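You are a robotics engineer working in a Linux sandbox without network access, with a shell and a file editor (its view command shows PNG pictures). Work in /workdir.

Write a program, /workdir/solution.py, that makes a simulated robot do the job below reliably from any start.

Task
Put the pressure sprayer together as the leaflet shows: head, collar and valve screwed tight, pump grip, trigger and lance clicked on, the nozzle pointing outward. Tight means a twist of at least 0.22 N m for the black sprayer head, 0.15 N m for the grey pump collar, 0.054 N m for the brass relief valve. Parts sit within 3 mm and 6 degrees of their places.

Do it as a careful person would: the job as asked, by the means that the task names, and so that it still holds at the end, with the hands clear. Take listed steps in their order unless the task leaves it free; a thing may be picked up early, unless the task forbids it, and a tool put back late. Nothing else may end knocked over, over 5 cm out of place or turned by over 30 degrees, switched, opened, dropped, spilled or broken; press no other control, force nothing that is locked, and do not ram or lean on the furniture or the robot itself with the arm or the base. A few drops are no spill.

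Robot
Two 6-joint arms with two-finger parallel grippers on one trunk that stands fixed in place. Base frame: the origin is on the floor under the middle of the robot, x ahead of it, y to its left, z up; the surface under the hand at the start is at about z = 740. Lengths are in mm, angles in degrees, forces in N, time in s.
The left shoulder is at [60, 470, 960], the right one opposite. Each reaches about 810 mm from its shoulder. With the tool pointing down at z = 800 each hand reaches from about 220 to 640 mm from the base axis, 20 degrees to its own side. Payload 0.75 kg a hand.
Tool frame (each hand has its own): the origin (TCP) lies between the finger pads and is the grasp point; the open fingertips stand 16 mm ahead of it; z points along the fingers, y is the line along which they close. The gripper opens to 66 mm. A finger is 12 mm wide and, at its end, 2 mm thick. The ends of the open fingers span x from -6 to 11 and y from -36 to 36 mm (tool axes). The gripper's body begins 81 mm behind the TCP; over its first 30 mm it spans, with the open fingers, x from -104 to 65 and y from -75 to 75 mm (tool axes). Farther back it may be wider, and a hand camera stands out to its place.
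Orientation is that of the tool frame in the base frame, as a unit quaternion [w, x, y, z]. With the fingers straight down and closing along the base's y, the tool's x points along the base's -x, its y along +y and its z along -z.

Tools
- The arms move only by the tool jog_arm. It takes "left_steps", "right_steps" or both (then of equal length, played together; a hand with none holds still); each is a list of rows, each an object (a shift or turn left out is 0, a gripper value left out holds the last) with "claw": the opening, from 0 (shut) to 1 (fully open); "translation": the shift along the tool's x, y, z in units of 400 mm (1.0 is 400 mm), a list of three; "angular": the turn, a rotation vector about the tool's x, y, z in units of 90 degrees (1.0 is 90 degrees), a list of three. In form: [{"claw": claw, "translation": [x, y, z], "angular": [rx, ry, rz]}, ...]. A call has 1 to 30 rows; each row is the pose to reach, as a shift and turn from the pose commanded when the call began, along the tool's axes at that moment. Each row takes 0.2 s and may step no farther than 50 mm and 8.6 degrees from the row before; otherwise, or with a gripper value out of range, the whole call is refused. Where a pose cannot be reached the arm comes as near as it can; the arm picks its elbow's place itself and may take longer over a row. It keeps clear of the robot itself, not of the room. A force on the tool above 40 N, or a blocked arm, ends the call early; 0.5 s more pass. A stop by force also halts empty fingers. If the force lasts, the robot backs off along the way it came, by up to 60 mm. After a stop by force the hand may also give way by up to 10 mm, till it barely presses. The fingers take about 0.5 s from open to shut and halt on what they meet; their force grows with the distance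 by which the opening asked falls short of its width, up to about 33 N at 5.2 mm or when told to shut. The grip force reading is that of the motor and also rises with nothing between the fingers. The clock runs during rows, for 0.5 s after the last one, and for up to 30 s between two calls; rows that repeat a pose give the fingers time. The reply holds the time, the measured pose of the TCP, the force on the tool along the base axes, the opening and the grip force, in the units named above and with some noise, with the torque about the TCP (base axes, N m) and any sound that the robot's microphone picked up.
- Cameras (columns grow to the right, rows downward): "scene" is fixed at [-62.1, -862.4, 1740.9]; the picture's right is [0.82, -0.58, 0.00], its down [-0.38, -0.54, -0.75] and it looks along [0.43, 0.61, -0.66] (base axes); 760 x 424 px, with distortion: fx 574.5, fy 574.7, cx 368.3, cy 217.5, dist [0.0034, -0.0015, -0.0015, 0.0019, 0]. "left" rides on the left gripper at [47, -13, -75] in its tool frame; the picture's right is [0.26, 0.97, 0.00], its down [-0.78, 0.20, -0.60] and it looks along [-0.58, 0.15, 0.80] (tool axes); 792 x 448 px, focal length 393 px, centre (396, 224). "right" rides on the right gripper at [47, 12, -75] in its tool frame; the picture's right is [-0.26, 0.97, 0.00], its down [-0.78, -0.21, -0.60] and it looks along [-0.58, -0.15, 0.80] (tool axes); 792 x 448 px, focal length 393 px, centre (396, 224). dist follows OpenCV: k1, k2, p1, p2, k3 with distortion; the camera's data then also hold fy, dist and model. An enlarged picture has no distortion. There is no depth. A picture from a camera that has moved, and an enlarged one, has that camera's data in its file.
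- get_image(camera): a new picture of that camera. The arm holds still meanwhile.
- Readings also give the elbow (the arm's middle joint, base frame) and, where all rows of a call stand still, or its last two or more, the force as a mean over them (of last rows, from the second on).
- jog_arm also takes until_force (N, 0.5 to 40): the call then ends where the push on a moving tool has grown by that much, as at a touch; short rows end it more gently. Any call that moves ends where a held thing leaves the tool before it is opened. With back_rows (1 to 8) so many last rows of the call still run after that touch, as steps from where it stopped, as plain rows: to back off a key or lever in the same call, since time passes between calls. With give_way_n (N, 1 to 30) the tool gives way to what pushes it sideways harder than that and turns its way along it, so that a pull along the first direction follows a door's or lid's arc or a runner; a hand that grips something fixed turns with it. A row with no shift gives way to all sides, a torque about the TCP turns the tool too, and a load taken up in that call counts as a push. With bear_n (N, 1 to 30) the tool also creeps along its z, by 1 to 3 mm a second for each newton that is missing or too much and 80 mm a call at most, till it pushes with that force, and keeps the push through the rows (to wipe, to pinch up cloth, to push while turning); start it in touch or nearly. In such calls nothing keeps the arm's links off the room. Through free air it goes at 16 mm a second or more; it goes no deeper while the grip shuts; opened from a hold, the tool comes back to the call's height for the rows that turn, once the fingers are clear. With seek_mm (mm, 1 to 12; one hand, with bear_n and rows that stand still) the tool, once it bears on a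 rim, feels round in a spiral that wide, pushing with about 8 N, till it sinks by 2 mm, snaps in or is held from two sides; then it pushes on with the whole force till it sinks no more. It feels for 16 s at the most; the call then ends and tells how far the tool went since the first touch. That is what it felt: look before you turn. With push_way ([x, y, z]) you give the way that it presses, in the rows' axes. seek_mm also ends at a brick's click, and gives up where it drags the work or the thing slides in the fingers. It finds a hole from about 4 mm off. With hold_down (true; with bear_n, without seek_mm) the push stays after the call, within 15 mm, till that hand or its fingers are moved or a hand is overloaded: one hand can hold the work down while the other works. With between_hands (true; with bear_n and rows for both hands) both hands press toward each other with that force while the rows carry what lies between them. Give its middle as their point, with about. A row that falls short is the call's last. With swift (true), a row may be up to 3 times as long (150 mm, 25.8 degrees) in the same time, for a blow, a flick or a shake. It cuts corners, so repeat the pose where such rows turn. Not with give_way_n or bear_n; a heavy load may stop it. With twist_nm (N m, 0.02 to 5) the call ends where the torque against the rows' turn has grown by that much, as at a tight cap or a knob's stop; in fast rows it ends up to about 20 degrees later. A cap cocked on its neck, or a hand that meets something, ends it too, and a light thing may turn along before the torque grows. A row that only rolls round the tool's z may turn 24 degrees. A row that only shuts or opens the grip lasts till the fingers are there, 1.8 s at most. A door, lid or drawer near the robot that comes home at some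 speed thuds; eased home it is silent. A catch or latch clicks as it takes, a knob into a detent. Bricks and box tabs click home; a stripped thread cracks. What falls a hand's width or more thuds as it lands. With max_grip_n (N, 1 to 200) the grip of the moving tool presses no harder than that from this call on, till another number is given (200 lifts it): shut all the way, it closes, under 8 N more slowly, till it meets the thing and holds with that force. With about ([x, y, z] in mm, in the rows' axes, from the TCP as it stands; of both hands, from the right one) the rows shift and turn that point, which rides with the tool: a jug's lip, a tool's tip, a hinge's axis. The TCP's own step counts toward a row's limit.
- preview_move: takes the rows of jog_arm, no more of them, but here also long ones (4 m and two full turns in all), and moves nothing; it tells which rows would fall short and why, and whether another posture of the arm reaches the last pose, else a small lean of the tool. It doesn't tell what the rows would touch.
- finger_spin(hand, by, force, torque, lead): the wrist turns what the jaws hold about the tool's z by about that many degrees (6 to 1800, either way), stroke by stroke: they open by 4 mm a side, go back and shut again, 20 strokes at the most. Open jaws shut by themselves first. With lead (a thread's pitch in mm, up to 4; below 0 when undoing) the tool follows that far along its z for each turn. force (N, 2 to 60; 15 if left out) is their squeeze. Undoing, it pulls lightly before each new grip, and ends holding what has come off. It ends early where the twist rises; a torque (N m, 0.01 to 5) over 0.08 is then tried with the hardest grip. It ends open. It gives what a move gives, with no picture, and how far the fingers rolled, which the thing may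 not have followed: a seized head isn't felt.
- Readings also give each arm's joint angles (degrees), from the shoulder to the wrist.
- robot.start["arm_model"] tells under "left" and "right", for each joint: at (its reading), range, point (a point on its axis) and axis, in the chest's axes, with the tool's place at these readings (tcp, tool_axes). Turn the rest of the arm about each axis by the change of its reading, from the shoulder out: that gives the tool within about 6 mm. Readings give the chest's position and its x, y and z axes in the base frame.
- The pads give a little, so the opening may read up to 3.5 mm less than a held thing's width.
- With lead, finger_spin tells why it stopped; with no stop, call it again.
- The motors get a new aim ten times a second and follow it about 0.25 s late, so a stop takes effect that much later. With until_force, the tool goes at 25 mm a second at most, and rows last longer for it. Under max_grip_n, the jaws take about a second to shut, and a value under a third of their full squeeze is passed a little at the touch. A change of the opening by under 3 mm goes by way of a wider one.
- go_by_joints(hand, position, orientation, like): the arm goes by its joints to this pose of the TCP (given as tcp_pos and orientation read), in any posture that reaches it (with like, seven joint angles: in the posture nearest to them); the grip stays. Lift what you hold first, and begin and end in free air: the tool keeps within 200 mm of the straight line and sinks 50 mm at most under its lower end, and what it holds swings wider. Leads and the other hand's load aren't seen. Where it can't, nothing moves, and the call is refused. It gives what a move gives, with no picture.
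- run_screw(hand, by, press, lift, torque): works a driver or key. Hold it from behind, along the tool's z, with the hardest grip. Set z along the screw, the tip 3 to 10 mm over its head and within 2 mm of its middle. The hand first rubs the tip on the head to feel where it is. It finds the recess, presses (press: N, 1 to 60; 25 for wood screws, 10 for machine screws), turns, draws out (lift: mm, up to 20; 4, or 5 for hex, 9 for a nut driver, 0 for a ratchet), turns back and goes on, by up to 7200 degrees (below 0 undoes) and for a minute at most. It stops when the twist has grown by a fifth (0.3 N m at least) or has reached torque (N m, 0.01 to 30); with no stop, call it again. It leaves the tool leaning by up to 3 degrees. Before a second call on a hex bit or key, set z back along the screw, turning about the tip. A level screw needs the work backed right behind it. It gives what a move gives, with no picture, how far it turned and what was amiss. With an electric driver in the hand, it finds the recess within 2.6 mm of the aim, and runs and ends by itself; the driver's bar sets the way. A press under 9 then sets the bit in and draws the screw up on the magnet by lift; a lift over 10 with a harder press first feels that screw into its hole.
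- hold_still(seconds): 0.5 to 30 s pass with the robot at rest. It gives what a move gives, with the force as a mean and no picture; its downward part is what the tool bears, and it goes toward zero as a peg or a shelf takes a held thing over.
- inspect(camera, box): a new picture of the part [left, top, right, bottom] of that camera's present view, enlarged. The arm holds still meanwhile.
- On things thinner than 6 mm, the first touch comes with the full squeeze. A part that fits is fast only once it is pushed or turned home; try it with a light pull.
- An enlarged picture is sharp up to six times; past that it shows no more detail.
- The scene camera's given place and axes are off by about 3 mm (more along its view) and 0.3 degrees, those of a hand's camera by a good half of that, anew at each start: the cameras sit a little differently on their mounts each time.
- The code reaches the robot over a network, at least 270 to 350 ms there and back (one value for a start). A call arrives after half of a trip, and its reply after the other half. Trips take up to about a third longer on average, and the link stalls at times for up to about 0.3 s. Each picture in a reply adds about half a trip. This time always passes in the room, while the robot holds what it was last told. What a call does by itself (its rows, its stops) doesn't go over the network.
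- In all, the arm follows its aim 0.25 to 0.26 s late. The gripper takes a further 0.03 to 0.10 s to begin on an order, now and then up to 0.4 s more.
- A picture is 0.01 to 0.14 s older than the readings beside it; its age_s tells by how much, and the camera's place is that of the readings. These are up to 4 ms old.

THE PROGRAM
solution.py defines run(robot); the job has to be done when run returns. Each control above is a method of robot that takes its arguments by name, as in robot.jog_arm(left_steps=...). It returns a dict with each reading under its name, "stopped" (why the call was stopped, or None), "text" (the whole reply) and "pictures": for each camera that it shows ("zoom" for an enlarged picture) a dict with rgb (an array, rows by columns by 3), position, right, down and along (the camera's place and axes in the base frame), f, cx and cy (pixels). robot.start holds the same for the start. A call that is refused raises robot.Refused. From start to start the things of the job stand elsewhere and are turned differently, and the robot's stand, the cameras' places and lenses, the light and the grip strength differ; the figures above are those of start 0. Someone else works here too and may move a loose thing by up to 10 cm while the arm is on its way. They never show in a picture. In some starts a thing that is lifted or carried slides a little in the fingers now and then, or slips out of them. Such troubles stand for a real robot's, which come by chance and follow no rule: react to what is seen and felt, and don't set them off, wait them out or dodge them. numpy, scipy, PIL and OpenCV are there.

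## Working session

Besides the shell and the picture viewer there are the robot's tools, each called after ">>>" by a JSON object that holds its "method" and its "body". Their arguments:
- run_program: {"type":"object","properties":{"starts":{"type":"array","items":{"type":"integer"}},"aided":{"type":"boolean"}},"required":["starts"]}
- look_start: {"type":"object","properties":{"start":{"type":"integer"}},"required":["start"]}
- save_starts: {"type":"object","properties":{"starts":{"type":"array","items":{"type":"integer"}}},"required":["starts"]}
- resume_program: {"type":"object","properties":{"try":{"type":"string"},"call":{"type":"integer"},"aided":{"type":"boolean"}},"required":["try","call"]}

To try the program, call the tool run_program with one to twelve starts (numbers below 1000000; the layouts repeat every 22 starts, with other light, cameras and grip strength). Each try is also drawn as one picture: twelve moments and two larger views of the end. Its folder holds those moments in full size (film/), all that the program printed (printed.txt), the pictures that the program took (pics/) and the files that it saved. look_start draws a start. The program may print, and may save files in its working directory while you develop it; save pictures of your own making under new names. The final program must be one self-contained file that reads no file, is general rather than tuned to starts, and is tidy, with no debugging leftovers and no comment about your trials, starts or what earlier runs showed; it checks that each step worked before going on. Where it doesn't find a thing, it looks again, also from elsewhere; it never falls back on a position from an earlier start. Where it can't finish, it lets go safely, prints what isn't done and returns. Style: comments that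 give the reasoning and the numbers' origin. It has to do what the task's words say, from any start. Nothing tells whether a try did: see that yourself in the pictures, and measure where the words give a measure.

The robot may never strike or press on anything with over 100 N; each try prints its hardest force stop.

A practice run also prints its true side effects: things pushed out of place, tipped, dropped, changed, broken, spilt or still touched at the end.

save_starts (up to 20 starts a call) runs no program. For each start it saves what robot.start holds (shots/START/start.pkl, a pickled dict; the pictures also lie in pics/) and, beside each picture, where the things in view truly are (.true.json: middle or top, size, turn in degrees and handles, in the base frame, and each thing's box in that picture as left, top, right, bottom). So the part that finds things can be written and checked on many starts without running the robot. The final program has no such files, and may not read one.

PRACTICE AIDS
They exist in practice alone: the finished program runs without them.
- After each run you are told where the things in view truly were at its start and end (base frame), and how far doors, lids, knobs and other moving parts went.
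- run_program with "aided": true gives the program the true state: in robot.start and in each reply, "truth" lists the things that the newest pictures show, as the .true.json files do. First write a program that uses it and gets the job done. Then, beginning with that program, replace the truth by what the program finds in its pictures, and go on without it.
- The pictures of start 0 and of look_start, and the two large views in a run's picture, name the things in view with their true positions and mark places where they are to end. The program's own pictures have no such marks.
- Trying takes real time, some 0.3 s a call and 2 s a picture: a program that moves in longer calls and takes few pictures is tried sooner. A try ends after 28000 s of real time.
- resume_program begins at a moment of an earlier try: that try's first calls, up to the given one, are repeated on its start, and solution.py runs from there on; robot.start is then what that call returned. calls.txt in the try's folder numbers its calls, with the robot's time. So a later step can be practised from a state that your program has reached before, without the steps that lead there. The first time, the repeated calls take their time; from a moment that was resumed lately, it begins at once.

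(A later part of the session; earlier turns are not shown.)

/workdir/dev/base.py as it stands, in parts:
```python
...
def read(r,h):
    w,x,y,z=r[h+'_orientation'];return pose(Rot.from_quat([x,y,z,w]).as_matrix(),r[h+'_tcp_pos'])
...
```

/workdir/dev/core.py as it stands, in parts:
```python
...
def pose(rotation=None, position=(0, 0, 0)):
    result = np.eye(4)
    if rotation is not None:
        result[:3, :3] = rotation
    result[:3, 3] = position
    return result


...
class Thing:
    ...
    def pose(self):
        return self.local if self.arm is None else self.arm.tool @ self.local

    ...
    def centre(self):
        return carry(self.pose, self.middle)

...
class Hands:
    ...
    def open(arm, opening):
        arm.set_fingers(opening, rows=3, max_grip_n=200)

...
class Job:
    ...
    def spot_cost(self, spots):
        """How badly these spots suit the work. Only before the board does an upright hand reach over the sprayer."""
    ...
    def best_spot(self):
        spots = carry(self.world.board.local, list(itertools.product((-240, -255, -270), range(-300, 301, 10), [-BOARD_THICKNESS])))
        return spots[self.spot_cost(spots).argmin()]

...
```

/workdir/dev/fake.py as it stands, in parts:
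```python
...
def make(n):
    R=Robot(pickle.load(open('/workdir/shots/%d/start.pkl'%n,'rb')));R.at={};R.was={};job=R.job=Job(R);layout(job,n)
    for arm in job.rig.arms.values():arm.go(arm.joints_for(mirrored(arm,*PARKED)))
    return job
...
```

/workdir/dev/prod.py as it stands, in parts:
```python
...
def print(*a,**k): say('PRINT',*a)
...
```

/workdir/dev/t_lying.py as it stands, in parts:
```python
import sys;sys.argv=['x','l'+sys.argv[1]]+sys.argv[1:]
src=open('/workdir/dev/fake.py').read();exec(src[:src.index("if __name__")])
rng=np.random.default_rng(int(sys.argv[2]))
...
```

```bash
cd /workdir; cat src/90_job.py; cat /tmp/a.txt | tail -2; cat /tmp/b.txt | tail -4
```

```text
# --------------------------------------------------------------------------------------
# The job
# --------------------------------------------------------------------------------------

ATTEMPTS = 6        # for each part


class Job:
    """Goes through the leaflet's steps, and checks each before the next."""

    def __init__(self, robot):
        self.rig, self.world = Rig(robot), World()
        self.pilot = Pilot(self.rig, self.world)
        self.eyes = Eyes(self.rig, self.world, self.pilot)
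        self.hands = Hands(self.rig, self.world, self.pilot, self.eyes)
        self.sprayer = Sprayer(self.world, self.eyes)
        self.yaw = 0.0          # how the part in hand is to arrive turned about its axis
        self.clicked = set()

    def run(self):
        self.eyes.survey()
        for part in self.world.parts.values():
            self.do(part)

    def do(self, part):
        for attempt in range(ATTEMPTS):
            try:
                if attempt:
                    self.recover(part, regrasp=attempt % 2 == 0)
                return self.stand_flask() if part is self.sprayer.flask else self.fit_on(part)
            except Trouble as trouble:
                print(f"{part.name}: {trouble}")
        raise Lost(f"the {part.name} would not go on in {ATTEMPTS} attempts")

    def spot_cost(self, spots):
        """How badly these spots suit the work. Only before the board does an upright hand reach over the sprayer."""
        world, sprayer = self.world, self.sprayer
        near, far = np.sort([norm((spots - arm.shoulder)[:, :2]) for arm in self.rig.arms.values()], axis=0)
        return ((np.maximum(0, near - 490) / 25) ** 2 + np.maximum(0, far - 560) / 30 + abs(world.off_board(spots) - 80) / 60
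                + np.clip(spots[:, 1], 0, 40) / 50      # the right hand has the higher work
                + np.maximum(0, 90 - TRUNK.distance(spots)) / 10
                + (np.maximum(0, 160 - world.clearance(spots, [sprayer.flask, *sprayer.fitted])) / 45) ** 3)

    def best_spot(self):
        spots = carry(self.world.board.local, list(itertools.product((-240, -255, -270), range(-300, 301, 10), [-BOARD_THICKNESS])))
        return spots[self.spot_cost(spots).argmin()]

    def stand_flask(self):
        """Sets the flask on the table where the work is best done."""
        flask, place = self.sprayer.flask, shift(*self.best_spot())
        goals = [shift(z=30) @ place, place]
        if not flask.arm:
            self.yaw = self.hands.take(flask, goals).yaw
            self.hands.lift(flask.arm)
        arm = flask.arm
        self.eyes.look_in_hand(arm)
        self.choose_yaw(arm, goals)
        self.hands.put(arm, place @ spin(self.yaw))
        self.pilot.watch(self.rig.other(arm), ring(place, 30, [20, 80, 140]), 300, ignore=[flask])
        self.sprayer.locate([self.rig.other(arm), arm])

    def keep_in_reach(self):
        """Brings the flask back if someone has moved it to a bad spot."""
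        sprayer = self.sprayer
        now, best = self.spot_cost(np.array([sprayer.frame()[:3, 3], self.best_spot()]))
        if now > best + 3.5 and not sprayer.holds(sprayer.head):
            with sprayer.as_one():
                self.do(sprayer.flask)
            if sprayer.fitted and not self.is_on_sprayer(sprayer.fitted[-1]):
                raise Lost(f"the {sprayer.fitted.pop().name} is no longer in the flask")

    def fit_on(self, part):
        sprayer = self.sprayer
        if part.arm or not sprayer.holds(part) or not (part.name in ("seal", *THREADS) or self.is_home(part)):
            if not part.arm and not sprayer.holds(part):
                self.keep_in_reach()
            self.check(part, self.bring(part))
        if part.name == "seal":
            self.check(part, self.line_up(part))
        elif part.name in THREADS:
            Screwer(self, part).run()
        if not self.is_home(part):
            raise Trouble(f"the {part.name} is not home")
        sprayer.add(part)

    def check(self, part, arm):
        if not self.sprayer.look_at(part, [self.rig.other(arm), arm]):
            raise Trouble(f"the {part.name} is not seen in its place")

    def is_home(self, part):
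        """The task allows 3 mm and 6 degrees; a little is kept for the error of measuring."""
        offset = self.sprayer.offset(part)
        angle = np.degrees(norm(turn_vector(offset[:3, :3]))) if part.name == "lance" else angle_between(offset[:3, 2], UP)
        top = UP * part.skin[:, 2].max() * (part.name != "lance")      # the foot of a tube is out of sight
        return norm(carry(offset, top) - top) < 2.8 and angle < 4.5 and (part in self.clicked or not STEPS[part.name].clicks)

    def bring(self, part):
        """Takes the part, finds its way in, lowers or clicks it and lets go. Returns the arm."""
        step, sprayer = STEPS[part.name], self.sprayer
        inside = sprayer.holds(part)
        if step.aside and not part.arm and not inside:
            self.face(part)
        goals = self.goals(part)
        if not part.arm and inside:
            self.yaw = heading(sprayer.offset(part)[:3, 0]) * (part.name != "lance")
            self.hands.take(part, [goals[-1] @ spin(self.yaw)], any_yaw=False)
        elif not part.arm:
            self.yaw = self.hands.take(part, goals, any_yaw=part.name != "lance").yaw
            self.hands.lift(part.arm)
        arm = part.arm
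        self.rig.link.latched = inside and part in self.clicked
        if not inside:
            self.hold_over(arm, goals)
            for height, base in step.mouths:
                (self.hook if part.name == "seal" else self.enter)(arm, height, self.world.parts[base])
        if step.clicks:
            self.click(arm)
            return arm
        if part.name != "seal":
            self.lower(arm, step.rest)
            if not sprayer.holds(part):
                raise Trouble(f"the {part.name} has left its way in")
        self.hands.release(arm)
        return arm

    def goals(self, part):
        """The part's poses high over its place, and where it is let go."""
        step = STEPS[part.name]
        return [self.sprayer.place(part, height) for height in (step.mouths[0][0] + 35, step.seat + step.rest)]

    def face(self, part):
        """Turns the sprayer if the part's hole is hard to reach as it stands, or would be after a small turn."""
        @functools.cache
        def cost(angle):
            self.sprayer.turn(-angle)
            plans = plan_grasps(self.pilot, part, self.goals(part), part.turned)
            screwing = best_screwing(self.sprayer, part, self.rig.arms.values())[0] if part.name in THREADS else 0
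            self.sprayer.turn(angle)
            return min(9, plans[0].cost + screwing) if plans else 9

        def cost_round(angle):
            return np.mean([cost((angle + by) % 360) for by in (-20, 0, 0, 20)])

        if cost_round(0) > 1.8:
            best = min(range(0, 340, 20), key=lambda angle: cost_round(angle) + angle / 1000)
            if cost_round(best) < cost_round(0) - 0.6:
                Screwer(self, self.world.parts["collar"]).turn_sprayer(best)

    def choose_yaw(self, arm, goals):
        """Keeps the planned yaw if the part, as it now sits in the fingers, can arrive so; else the nearest."""
        part, grasp = arm.load, arriving(arm.load, inverse(arm.load.local))
        room = self.pilot.gauge(arm, (arm.width, arm.width + 8), [part], alone=True)
        for change in sorted(range(-180, 180, 10), key=abs) if part.name != "lance" else [0]:
            joints = [arm.joints_for(goal @ spin(self.yaw + change) @ grasp, 0.5) for goal in goals]
            if all(each is not None for each in joints) and room(joints[-1]) > -2.5:
                self.yaw += change
                return
        raise NoWay(f"the {part.name} can't be brought to its place as it is held")

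    def tool_for(self, arm, height, base=None):
        """The tool's pose that has the held part at this height over its seat."""
        return self.sprayer.place(arm.load, height, base) @ spin(self.yaw) @ arriving(arm.load, inverse(arm.load.local))

    def height(self, arm, base=None):
        return arm.load.pose[2, 3] - self.sprayer.frame(base)[2, 3]

    def hold_over(self, arm, goals):
        """Carries the part over its place, has the other hand look from the side, and measures both."""
        part, watcher = arm.load, self.rig.other(arm)
        mouth = STEPS[part.name].mouths[0][0]
        self.eyes.look_in_hand(arm)
        self.choose_yaw(arm, goals)
        self.pilot.travel(arm, self.tool_for(arm, mouth + 35))
        self.watch_mouth(arm, mouth)
        self.sprayer.locate([watcher, arm])
        self.eyes.look_in_hand(arm, [watcher])

    def watch_mouth(self, arm, height, anew=False):
        """The watching hand looks across the holding hand's line of sight; if `anew`, also across its own last."""
        watcher, mouth = self.rig.other(arm), self.sprayer.place(arm.load, height)
        unlike = [unit((mouth - each.camera_at(each.joints))[:3, 3]) for each in [arm] + [watcher] * anew]
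        foot = arm.load.skin[arm.load.skin[:, 2] < 1]
        self.pilot.watch(watcher, ring(mouth, norm(foot).max() + 4, [2, 10, 20]), 220, 20, unlike, [arm.load])

    def measure(self, arm, height, base):
        """Fits the held part and the one that it is to meet in the same two pictures, so that the arms' errors drop out."""
        part, mouth = arm.load, self.sprayer.place(arm.load, height, base)
        points = np.vstack([carry(part.pose, part.skin[part.skin[:, 2] < 80]), ring(mouth, 25, [-20])])
        views = self.eyes.views([arm, self.rig.other(arm)], points)
        doubts = {part: doubt(part, 2, 1.5), base: doubt(base, 1.5 if base.name == "rod" else 0, [1.5, 1.5, 1], 1.5)}
        if part not in self.eyes.fit(views, doubts):
            self.eyes.look_in_hand(arm, [self.rig.other(arm)])
        if base is self.sprayer.anchor:
            self.sprayer.align()

    def enter(self, arm, mouth, base):
        """Centres the part just over a mouth and sinks it; if it lands on the rim, lifts it and tries again."""
        part, step = arm.load, STEPS[arm.load.name]
        for attempt in range(6):
            if attempt:
                arm.relax()
            if abs(self.height(arm, base) - mouth - 3) > 3 or attempt:
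                self.pilot.glide(arm, self.tool_for(arm, mouth + 5, base))
                if attempt % 2 and (attempt > 1 or step.depth > 3):
                    self.watch_mouth(arm, mouth, anew=True)
            self.measure(arm, mouth, base)
            arm.settle(self.tool_for(arm, mouth + 2, base), spread(1.8, np.array([step.play, step.play, 1.8])),
                       part.local[:3, 3], tries=25)
            goal = mouth - step.depth
            for _ in range(int((self.height(arm, base) - goal + 3) / 2.5) + 1):
                arm.sink(2.5)
                if self.height(arm, base) < goal or arm.touching:
                    break
            self.measure(arm, mouth, base)
            if self.height(arm, base) < goal + 1 and norm((part.pose - self.sprayer.place(part, mouth, base))[:2, 3]) < 3:
                return
        raise Trouble(f"the {part.name} keeps landing on the {base.name}")

    def hook(self, arm, mouth, strainer):
        """A finger is inside the seal, so it can't be lowered flat. Its far side is dipped over the
        strainer's collar and drawn up to it; let go, the near side falls into place."""
        seal = arm.load
        for beyond, rise, play in ((3, 9, 2.0), (2.5, 0, 1.2), (0.6, 0, 0.9)):
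            self.measure(arm, mouth, strainer)
            away = (self.sprayer.frame() @ spin(self.yaw))[:3, :3] @ far_side(inverse(seal.local))
            fingertip = carry(arriving(seal, inverse(seal.local)), (PAD_X, 0, 16))[2]      # it stays 2 mm over the collar
            target = shift(*away * beyond) @ self.tool_for(arm, mouth + rise + max(-1, 2 - fingertip), strainer)
            self.pilot.glide(arm, target)
            arm.settle(target, spread(3, play * np.array([1, 1, 1.4])), seal.local[:3, 3], tries=12)

    def line_up(self, seal):
        """The neck, the strainer's flange and the seal are equally wide. Fingers that shut on all three, once each
        way, bring them into line, and a seal that hangs on the collar drops. Returns the arm."""
        def pinch(roll):
            axes = tool_axes(heading(seal.pose[:3, 2]) + 90, 90, roll)      # at roll 0, along the seal's slope
            return pose(axes, carry(self.sprayer.frame(), UP * (STEPS["seal"].seat - 2))) @ shift(-PAD_X, 0, -10)

        ways = [(arm, rolls) for arm in self.rig.arms.values() for rolls in itertools.product((0, 180), (90, 270))]
        arm, rolls = min(ways, key=lambda way: sum(strain(way[0], pinch(roll)) for roll in way[1])
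                         + norm((way[0].tool - seal.pose)[:3, 3]) / 200)
        arm.opening = FULL_OPENING
        self.pilot.approach(arm, pinch(rolls[0]), 30)
        self.pilot.watch(self.rig.other(arm), ring(seal.pose, 25, [0, 10]), 220, 20, ignore=[seal])
        for roll, pace in zip(rolls, (0.3, 1.0)):
            self.pilot.glide(arm, pinch(roll), pace)
            if arm.settle(pinch(roll), spread(3, np.array([1.5, 1.5, 2]))) > 5:
                raise Trouble("the fingers are held up on their way round the seal")
            arm.set_fingers(48)
            arm.set_fingers(0, max_grip_n=15)
            Hands.open(arm, FULL_OPENING)
        self.pilot.back_off(arm)
        return arm

    def lower(self, arm, above_seat):
        """Leads the part down its axis until it is there or stops."""
        goal = STEPS[arm.load.name].seat + above_seat
        for _ in range(8):
            before = self.height(arm)
            if before < goal + 1.5:
                break
            self.pilot.glide(arm, self.tool_for(arm, max(before - 25, goal)), pace=0.2)
            if before - self.height(arm) < 0.3 * min(25, before - goal):
                break

    def click(self, arm):
        """Presses harder and harder until the catch is heard (at about 7 N), and lets go.

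        It snaps a millimetre short of home and pops out again if eased there. So one harder push
        follows, and a light one lasts while the fingers open.
        """
        part, link = arm.load, self.rig.link
        self.lower(arm, 2)
        joints = arm.joints
        for force in (5, 9, 13, 17, 21, 25):
            snapped = link.latched
            arm.follow([arm.pressing(joints, push(self.sprayer, part, force))], 0.15, rest=2)
            if snapped and force > 9:
                break
        arm.follow([arm.pressing(arm.joints, push(self.sprayer, part, 1.5))], 0.15, rest=1)
        self.hands.release(arm, relax=False)
        (self.clicked.add if link.latched else self.clicked.discard)(part)

    def recover(self, part, regrasp):
        """After trouble: frees the hands and finds out where the part is."""
        sprayer = self.sprayer
        self.rig.link.call("hold_still", seconds=1.5)       # what fell comes to rest
        for arm in self.rig.arms.values():
            arm.relax()
            if arm.load and arm.width < 1.0:
                part.local, part.arm, arm.load = part.pose, None, None
            if not arm.load:
                Hands.open(arm, max(arm.opening, arm.width + 9))
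                if not self.pilot.is_clear(arm):
                    self.pilot.back_off(arm)
            elif part is not sprayer.flask and sprayer.holds(part):
                self.hands.release(arm)
            elif self.pilot.gauge(arm, alone=True)(arm.joints) < 15:
                self.hands.lift(arm)
            arm.go(arm.joints - SAG)
        if part.arm and part is not sprayer.flask:
            self.pilot.watch(self.rig.other(part.arm), sprayer.outline(), 330, ignore=[sprayer.flask, *sprayer.fitted])
            sprayer.locate([self.rig.other(part.arm), part.arm])
        if part.arm and regrasp:
            self.hands.put_aside(part.arm)
        elif not part.arm and not (self.is_on_sprayer(part) or part.local is not None and self.eyes.confirm(part)):
            self.eyes.seek(part, None if part.local is None else part.centre)

    def is_on_sprayer(self, part):
        """If the part was last known up on the sprayer, both hands look for it there."""
        sprayer, (left, right) = self.sprayer, self.rig.arms.values()
        if part is sprayer.flask or part.local is None or part.centre[2] < TABLE_Z + 100:
            return False
        mouth = sprayer.place(part, STEPS[part.name].mouths[-1][0])
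        self.pilot.watch(left, ring(mouth, 20, [0, 15]), 260, ignore=[part])
        self.pilot.watch(right, ring(mouth, 20, [0, 15]), 260, unlike=[unit((mouth - left.tool)[:3, 3])], ignore=[part])
        sprayer.locate([left, right])
        return sprayer.look_at(part, [left, right])

    def finish(self):
        """Lets go safely and takes the hands clear."""
        for arm in self.rig.arms.values():
            with contextlib.suppress(Trouble):
                arm.relax()
                if arm.load and arm.load is not self.sprayer.flask and self.sprayer.holds(arm.load):
                    self.hands.release(arm)
                elif arm.load:
                    self.hands.lift(arm)
                    self.hands.put_aside(arm)
                elif self.world.board.local is not None and not self.pilot.is_clear(arm):
                    Hands.open(arm, max(arm.opening, arm.width + 9))
                    self.pilot.back_off(arm)
        for arm in self.rig.arms.values():
            with contextlib.suppress(Trouble):
                if self.world.board.local is not None:
                    self.pilot.park(arm)


def run(robot):
    job = Job(robot)
    try:
        job.run()
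        print("The sprayer is put together.")
    except (Trouble, Lost) as reason:
        missing = [name for name in STEPS if job.world.parts[name] not in job.sprayer.fitted]
        print(f"Stopped, because {reason}. Not done: {', '.join(missing)}.")
    job.finish()
9 t908 cpu47 [305. -40.] []
10 t881 cpu48 [305. -40.] []
13 t888 cpu52 [290. -40.] []
14 t861 cpu43 [291. -38.] []
15 t882 cpu57 [280. -47.] []
16 t928 cpu45 [290. -40.] []
```

```bash
cd /workdir; cat dev/fake.py; grep -n "lance" /tmp/fakeb/out.txt | head -40; cat shots/layouts.txt | head -30; ls runs | tail -15
```

```text
"""kinematic stand-in: checks planning over layouts without vision or contact"""
import sys,os,json,pickle
os.makedirs('/tmp/fake%s'%sys.argv[1],exist_ok=True);os.chdir('/tmp/fake%s'%sys.argv[1])
exec(compile(''.join(open('/workdir/dev/'+f).read() for f in('core.py','hook.py','prod.py')),'/workdir/solution.py','exec'))
SHOTS=False
class Robot:
    class Refused(Exception):pass
    def __init__(s,start):s.start=start;s.r={k:v for k,v in start.items() if k not in('pictures','truth')};s.job=None;s.t=0;s.n=0
    def _set(s,arm,aim,opening):
        q=arm.solve(aim)+SAG-s.lag(arm,arm.solve(aim));T=arm.chain(q)[2];sg=[-1,1,1,-1,1,-1] if arm.side=='left' else 1
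        s.r=dict(s.r,**{arm.side+'_tcp_pos':T[:3,3],arm.side+'_orientation':np.roll(Rotation.from_matrix(T[:3,:3]).as_quat(),1),arm.side+'_joint angles':list(np.insert(np.degrees(q)*sg,2,0)),arm.side+'_grip_width':opening if opening else (s.r[arm.side+'_grip_width']-6 if s.was.get(arm.side) else s.r[arm.side+'_grip_width'])})
        s.was[arm.side]=opening
    was={};at={}
    def lag(s,arm,a):
        q=s.at[arm.side]=np.clip(s.at.get(arm.side,a),a-STICTION,a+STICTION);return a-q
    def _reply(s,dt):s.t+=dt+.9;_st['t']=s.t;_st['n']+=1;return dict(s.r,text='',stopped=None)
    def jog_arm(s,**k):
        for arm in s.job.rig.arms.values():
            for row in k.get(arm.side+'_steps',[]):s._set(arm,arm.aim@twist_pose(np.r_[np.array(row['angular'])*np.pi/2,np.array(row['translation'])*400]),row['claw']*66);s.t+=.2
        return s._reply(0)
    def go_by_joints(s,hand,position,orientation,like):
        arm=s.job.rig.arms[hand];s._set(arm,pose(Rotation.from_quat(np.roll(orientation,-1)).as_matrix(),position),arm.opening);return s._reply(1)
    def hold_still(s,seconds):return s._reply(seconds)
def layout(job,n):
    T={}
    for f in glob.glob('/workdir/shots/%d/pics/*.true.json'%n):
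        for t in json.load(open(f))['things']:T[t['name'].split()[-1].replace('tube','strainer')]=t
    W=job.world;k=next(k for k in('seal','rod') if k in T);W.board.local=shift(*(T[k]['centre'][:2]-HOLDERS[k][:2,3]),749)
    for f in W.fixtures.values():f.local=W.board.local
    for p in W.parts.values():
        if p.name in HOLDERS:p.local=W.board.local@HOLDERS[p.name]
        elif p.name in T:t=T[p.name];p.local=shift(*t['centre'])@spin(t['yaw'])@pose(turn_x(np.radians(t['tilt'] if t['tilt']>45 else 0)))@shift(*-p.middle);p.local=shift(z=W.ground(p.centre,5)-carry(p.local,p.skin)[:,2].min())@p.local
    for p in W.parts.values():
        if p.local is None:p.local=shift(*job.hands.free_spots(p,np.array([500,0,740]))[0]);say('hidden',p.name)
def make(n):
    R=Robot(pickle.load(open('/workdir/shots/%d/start.pkl'%n,'rb')));R.at={};R.was={};job=R.job=Job(R);layout(job,n)
    for arm in job.rig.arms.values():arm.go(arm.joints_for(mirrored(arm,*PARKED)))
    return job
Eyes.views=lambda s,arms,*a:[None];Eyes.fit=lambda s,v,d:list(d);Sprayer.find_head=lambda s,v,d:True;Eyes.confirm=lambda s,p:True
def _look(s,p,arms):
    st=STEPS[p.name];p.local=s.place(p,st.seat+min(st.rest,s.offset(p)[2,3])*(p.name in THREADS))@spin(heading(s.offset(p)[:3,0]));return True
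Sprayer.look_at=_look
_strokes=Screwer.strokes
def _s(s,angle,count=1):_strokes(s,angle,count);s.part.local=shift(z=-min(s.sprayer.offset(s.part)[2,3],angle*count/360*s.thread.lead))@s.part.local
_tight=Screwer.tighten
def _t(s):
    _tight(s);s.part.local=shift(z=-s.sprayer.offset(s.part)[2,3])@s.part.local
    if s.part.name=='collar':s.sprayer.turn(np.random.uniform(0,360))
    return 1.
Screwer.tighten=_t
_click=Job.click
def _c(s,arm):s.lower(arm,0);s.clicked.add(arm.load);s.hands.release(arm)
Job.click=_c
if __name__=='__main__':
  for n in map(int,sys.argv[2:]):
    say('LAYOUT',n);np.random.seed(n);job=make(n);res=[];t0=time.process_time();print=lambda *a:(res.append(a[0]),say('PRINT',*a))
    try:
        for p in job.world.parts.values():_do(job,p)
    except Lost as e:res.append(str(e))
    except Exception:res.append(traceback.format_exc())
    builtins.print(n,'t%.0f cpu%.0f'%(_st['t'],time.process_time()-t0),job.sprayer.frame()[:2,3].round(),list(dict.fromkeys(res)),flush=True)
254:[388 p71 887s] face(lance) ->  y-97 cpu9
256:[388 p72 887s] grasp(lance)
262:[400 p74 924s] .watch(L 220 20 [lance]) ->  az-38 el24 d221 
524:[804 p187 886s] face(lance) ->  y43 cpu7
527:[804 p189 886s] turn_over(lance False)
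528:[804 p194 886s] !! turn_over(lance False) Trouble no grasp reaches the lance where it lies
529:[804 p194 886s] PRINT lance: no grasp reaches the lance where it lies
530:[804 p194 886s] recover(lance regrasp=False)
531:[811 p194 898s] .is_on_sprayer(lance)
533:[811 p201 898s] face(lance) ->  y43 cpu7
536:[811 p203 898s] turn_over(lance False)
537:[811 p208 898s] !! turn_over(lance False) Trouble no grasp reaches the lance where it lies
538:[811 p208 898s] PRINT lance: no grasp reaches the lance where it lies
539:[811 p208 898s] recover(lance regrasp=True)
540:[818 p208 909s] .is_on_sprayer(lance)
542:[818 p215 909s] face(lance) ->  y43 cpu7
545:[818 p217 909s] turn_over(lance False)
546:[818 p222 909s] !! turn_over(lance False) Trouble no grasp reaches the lance where it lies
547:[818 p222 909s] PRINT lance: no grasp reaches the lance where it lies
548:[818 p222 909s] recover(lance regrasp=False)
549:[825 p222 920s] .is_on_sprayer(lance)
551:[825 p229 920s] face(lance) ->  y43 cpu7
554:[825 p231 920s] turn_over(lance False)
555:[825 p235 920s] !! turn_over(lance False) Trouble no grasp reaches the lance where it lies
556:[825 p235 920s] PRINT lance: no grasp reaches the lance where it lies
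557:[825 p235 920s] recover(lance regrasp=True)
558:[832 p235 932s] .is_on_sprayer(lance)
560:[832 p242 932s] face(lance) ->  y43 cpu7
563:[832 p244 932s] turn_over(lance False)
564:[832 p249 932s] !! turn_over(lance False) Trouble no grasp reaches the lance where it lies
565:[832 p249 932s] PRINT lance: no grasp reaches the lance where it lies
566:[832 p249 932s] recover(lance regrasp=False)
567:[839 p249 943s] .is_on_sprayer(lance)
569:[839 p256 943s] face(lance) ->  y43 cpu7
572:[839 p258 943s] turn_over(lance False)
573:[839 p263 943s] !! turn_over(lance False) Trouble no grasp reaches the lance where it lies
574:[839 p263 943s] PRINT lance: no grasp reaches the lance where it lies
829:[1228 p315 865s] face(lance) ->  y66 cpu3
831:[1228 p316 865s] grasp(lance)
837:[1239 p317 893s] .watch(L 220 20 [lance]) ->  az-24 el23 d220 
037_start52
037_start53
037_start61
038_start66
038_start67
038_start68
038_start69
038_start70
038_start71
038_start73
038_start76
038_start83
038_start84
038_start86
038_start87cat: shots/layouts.txt: No such file or directory
```

```bash
cd /workdir; cat > /tmp/l17.py <<'E'
import sys
sys.argv=['x','c']
exec(open('/workdir/dev/fake.py').read().replace("if __name__=='__main__':","if 0:"))
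for n in range(22):
    job=make(n)
    W=job.world
    sp=job.best_spot()
    builtins.print(n,'board',W.board.local[:2,3].round(),'spot',sp[:2].round(),'cost %.1f'%job.spot_cost(sp[None])[0],' '.join('%s(%d,%d%s)'%(p.name[:3],*p.centre[:2],'' if p.pose[2,2]>.9 else ' L') for p in W.parts.values()))
E
./py /tmp/l17.py; cat /tmp/b.txt | tail -3
```

```text
0 board [561.   2.] spot [291.  42.] cost 1.5 fla(446,37) str(355,-130 L) sea(471,232) hea(527,416) bar(686,148) rod(471,-128) col(672,-153) gri(541,-71) val(519,-231) tri(418,-300) lan(581,-323)
1 board [560.  40.] spot [290.  30.] cost 1.2 fla(486,43) str(512,429) sea(470,270) hea(617,183) bar(590,378) rod(470,-90) col(386,162) gri(309,-132) val(478,-359) tri(657,-86) lan(580,-285)
2 board [560. -60.] spot [290.  80.] cost 3.2 fla(469,-71) str(461,357) sea(470,170) hea(637,-30) bar(675,143) rod(470,-190) col(544,-200) gri(493,-331) val(377,-14) tri(516,-407) lan(580,-385)
3 board [560. -60.] spot [290. -30.] cost 1.0 fla(575,-30) str(679,234) sea(470,170) hea(575,126) bar(539,304) rod(470,-190) col(417,-103) gri(492,-332) val(667,-135) tri(574,-463) lan(580,-385)
4 board [560.  40.] spot [290. -40.] cost 0.5 fla(498,153) str(314,152) sea(470,270) hea(613,0) bar(526,403) rod(470,-90) col(396,-318) gri(644,-242) val(417,-144) tri(480,-311) lan(580,-285)
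5 board [610. -10.] spot [340.  70.] cost 4.2 fla(575,-55) str(632,371) sea(520,220) hea(627,89) bar(594,207) rod(520,-140) col(424,-32) gri(335,-186) val(458,92) tri(683,-253) lan(630,-335)
6 board [560.  40.] spot [290. -80.] cost 2.2 fla(615,98) str(673,235) sea(470,270) hea(380,155) bar(509,136) rod(470,-90) col(657,-125) gri(652,-297) val(510,-103) tri(374,27) lan(580,-285)
7 board [542.  30.] spot [272. -30.] cost 0.6 fla(456,69) str(431,409) sea(452,260) hea(628,132) bar(534,430) rod(452,-100) col(429,-40) gri(672,-76) val(609,-241) tri(617,-110) lan(562,-295)
8 board [562.  -6.] spot [307. -36.] cost 0.5 fla(488,-18) str(636,86) sea(472,224) hea(696,266) bar(702,158) rod(472,-136) col(561,-184) gri(619,1) val(435,-338) tri(554,-255) lan(582,-331)
9 board [560. -60.] spot [305. -40.] cost 0.5 fla(379,-27) str(531,-166) sea(470,170) hea(541,316) bar(539,153) rod(470,-190) col(499,-357) gri(408,-371) val(686,-164) tri(693,-97) lan(580,-385)
10 board [560.  40.] spot [305. -40.] cost 0.5 fla(364,-94) str(541,410) sea(470,270) hea(382,358) bar(533,199) rod(470,-90) col(375,-258) gri(642,-87) val(532,-274) tri(473,48) lan(580,-285)
11 board [560.  40.] spot [290. -40.] cost 0.6 fla(568,69) str(677,288) sea(470,270) hea(534,456) bar(324,172) rod(470,-90) col(429,37) gri(516,-49) val(637,-109) tri(514,-230) lan(580,-285)
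12 board [563.  41.] spot [293. -39.] cost 0.5 fla(386,118) str(634,-107) sea(473,271) hea(708,177) bar(654,307) rod(473,-89) col(476,-344) gri(560,-121) val(670,-254) tri(474,-172) lan(583,-284)
13 board [560.  40.] spot [290. -40.] cost 0.5 fla(642,74) str(360,247) sea(470,270) hea(630,217) bar(405,123) rod(470,-90) col(519,129) gri(644,-297) val(436,-233) tri(430,35) lan(580,-285)
14 board [561.  -8.] spot [291. -38.] cost 1.2 fla(515,-8) str(592,178) sea(471,222) hea(632,11) bar(708,162) rod(471,-138) col(461,-366) gri(580,-179) val(403,22) tri(671,-190) lan(581,-333)
15 board [550.  53.] spot [280. -47.] cost 1.9 fla(588,149) str(484,454) sea(460,283) hea(608,302) bar(376,114) rod(460,-77) col(408,-15) gri(401,-90) val(457,-116) tri(425,-225) lan(570,-272)
16 board [560. -60.] spot [290. -40.] cost 0.5 fla(533,43) str(653,12) sea(470,170) hea(584,331) bar(539,163) rod(470,-190) col(640,-98) gri(310,-290) val(424,-119) tri(628,-170) lan(580,-385)
17 board [610.  90.] spot [340.  70.] cost 3.5 fla(421,78) str(692,52) sea(520,320) hea(699,334) bar(480,168) rod(520,-40) col(459,-281) gri(427,-85 L) val(432,-22) tri(472,-141) lan(630,-235)
18 board [562. -27.] spot [292.  43.] cost 2.0 fla(520,57) str(417,349) sea(472,203) hea(707,191) bar(653,38) rod(472,-157) col(390,-61) gri(677,-139) val(408,-184) tri(665,-363) lan(582,-352)
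19 board [564. -46.] spot [294.  24.] cost 2.5 fla(368,-190) str(408,93) sea(474,184) hea(614,234) bar(665,41) rod(474,-176) col(393,-79) gri(647,-240) val(601,-135) tri(439,-384) lan(584,-371)
20 board [557.  10.] spot [302. -40.] cost 0.4 fla(380,-8) str(680,61) sea(467,240) hea(608,368) bar(452,325) rod(467,-120) col(520,-290) gri(531,-181) val(431,92) tri(612,-32) lan(577,-315)
21 board [610.  40.] spot [340.  50.] cost 2.8 fla(633,311) str(471,352) sea(520,270) hea(703,95) bar(493,446) rod(520,-90) col(440,-151) gri(467,-40) val(481,93) tri(714,-306) lan(630,-285)
14 t861 cpu43 [291. -38.] []
15 t882 cpu57 [280. -47.] []
16 t928 cpu45 [290. -40.] []
```

```bash
cd /workdir; grep -n "def on_table" -A8 src/55_finding.py; grep -n "def off_board" -A25 src/55_finding.py; ls shots/17/pics; ./py dev/mont.py 2 760 shots/17/pics/000_scene.png shots/16/pics/000_scene.png shots/17/pics/000_left.png shots/17/pics/000_right.png
```

```text
138:    def on_table(self, points):
139-        """The table reaches 350 mm from the board's middle towards the robot, and 590 to each side."""
140-        x, y, _ = np.moveaxis(carry(inverse(self.board.local), points), -1, 0)
141-        return (x > -340) & (abs(y) < 570) & (x < np.where((y > 80) & (y < 450), 250, 168))
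142-
143-    def guesses(self, part, tints):
144-        """For each patch of the part's colour, the likeliest ways for it to stand or lie there; the best first."""
145-        known = [thing for thing in self.things if thing is not part and thing.radius < 150]
146-        heights = np.arange(TABLE_Z + 2, TABLE_Z + 2 * part.radius + 20, CELL)
105:    def off_board(self, points):
106-        """How far the points lie outside the board's outline."""
107-        return (abs(carry(inverse(self.board.local), points)[..., :2]) - self.board.skin[:, :2].max(0)).max(-1)
108-
109-    def ground(self, points, margin=0.0):
110-        return TABLE_Z + BOARD_THICKNESS * (self.off_board(points) < margin)
111-
112-    def clearance(self, spots, ignore):
113-        """How far, seen from above, each spot is from the things on the table."""
114-        skins = [carry(thing.pose, thing.skin[::5]) for thing in self.things if thing not in ignore and thing.radius < 150]
115-        return np.min([norm(spots[:, None, :2] - skin[:, :2]).min(1) for skin in skins], axis=0)
116-
117-    def find_board(self, tints):
118-        """Slides the board's outline over the votes: pale wood inside it, the table's outside."""
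119-        top = TABLE_Z + BOARD_THICKNESS
120-        votes, best = vote(tints, "board", [top])[..., 0], -np.inf
121-        cells = np.stack(np.meshgrid(np.arange(-70, 71) * CELL, np.arange(-125, 126) * CELL, 0, indexing="ij"), -1)
122-        for yaw in np.arange(-12, 12.1, 1.0):
123-            self.board.local = spin(yaw)
124-            outside = self.off_board(cells[:, :, 0])
125-            inner, outer = (-20 < outside) & (outside < -2), (2 < outside) & (outside < 20)
126-            contrast = cv2.filter2D(votes, -1, inner / inner.sum() - outer / outer.sum(), borderType=cv2.BORDER_REPLICATE)
127-            if contrast.max() > best:
128-                cell = np.array(np.unravel_index(contrast.argmax(), contrast.shape))
129-                best, guess = contrast.max(), shift(*(GRID_CORNER + cell * CELL), top) @ spin(yaw)
130-        self.board.local = guess
000_left.json
000_left.png
000_left.true.json
000_right.json
000_right.png
000_right.true.json
000_scene.json
000_scene.png
000_scene.true.json
```

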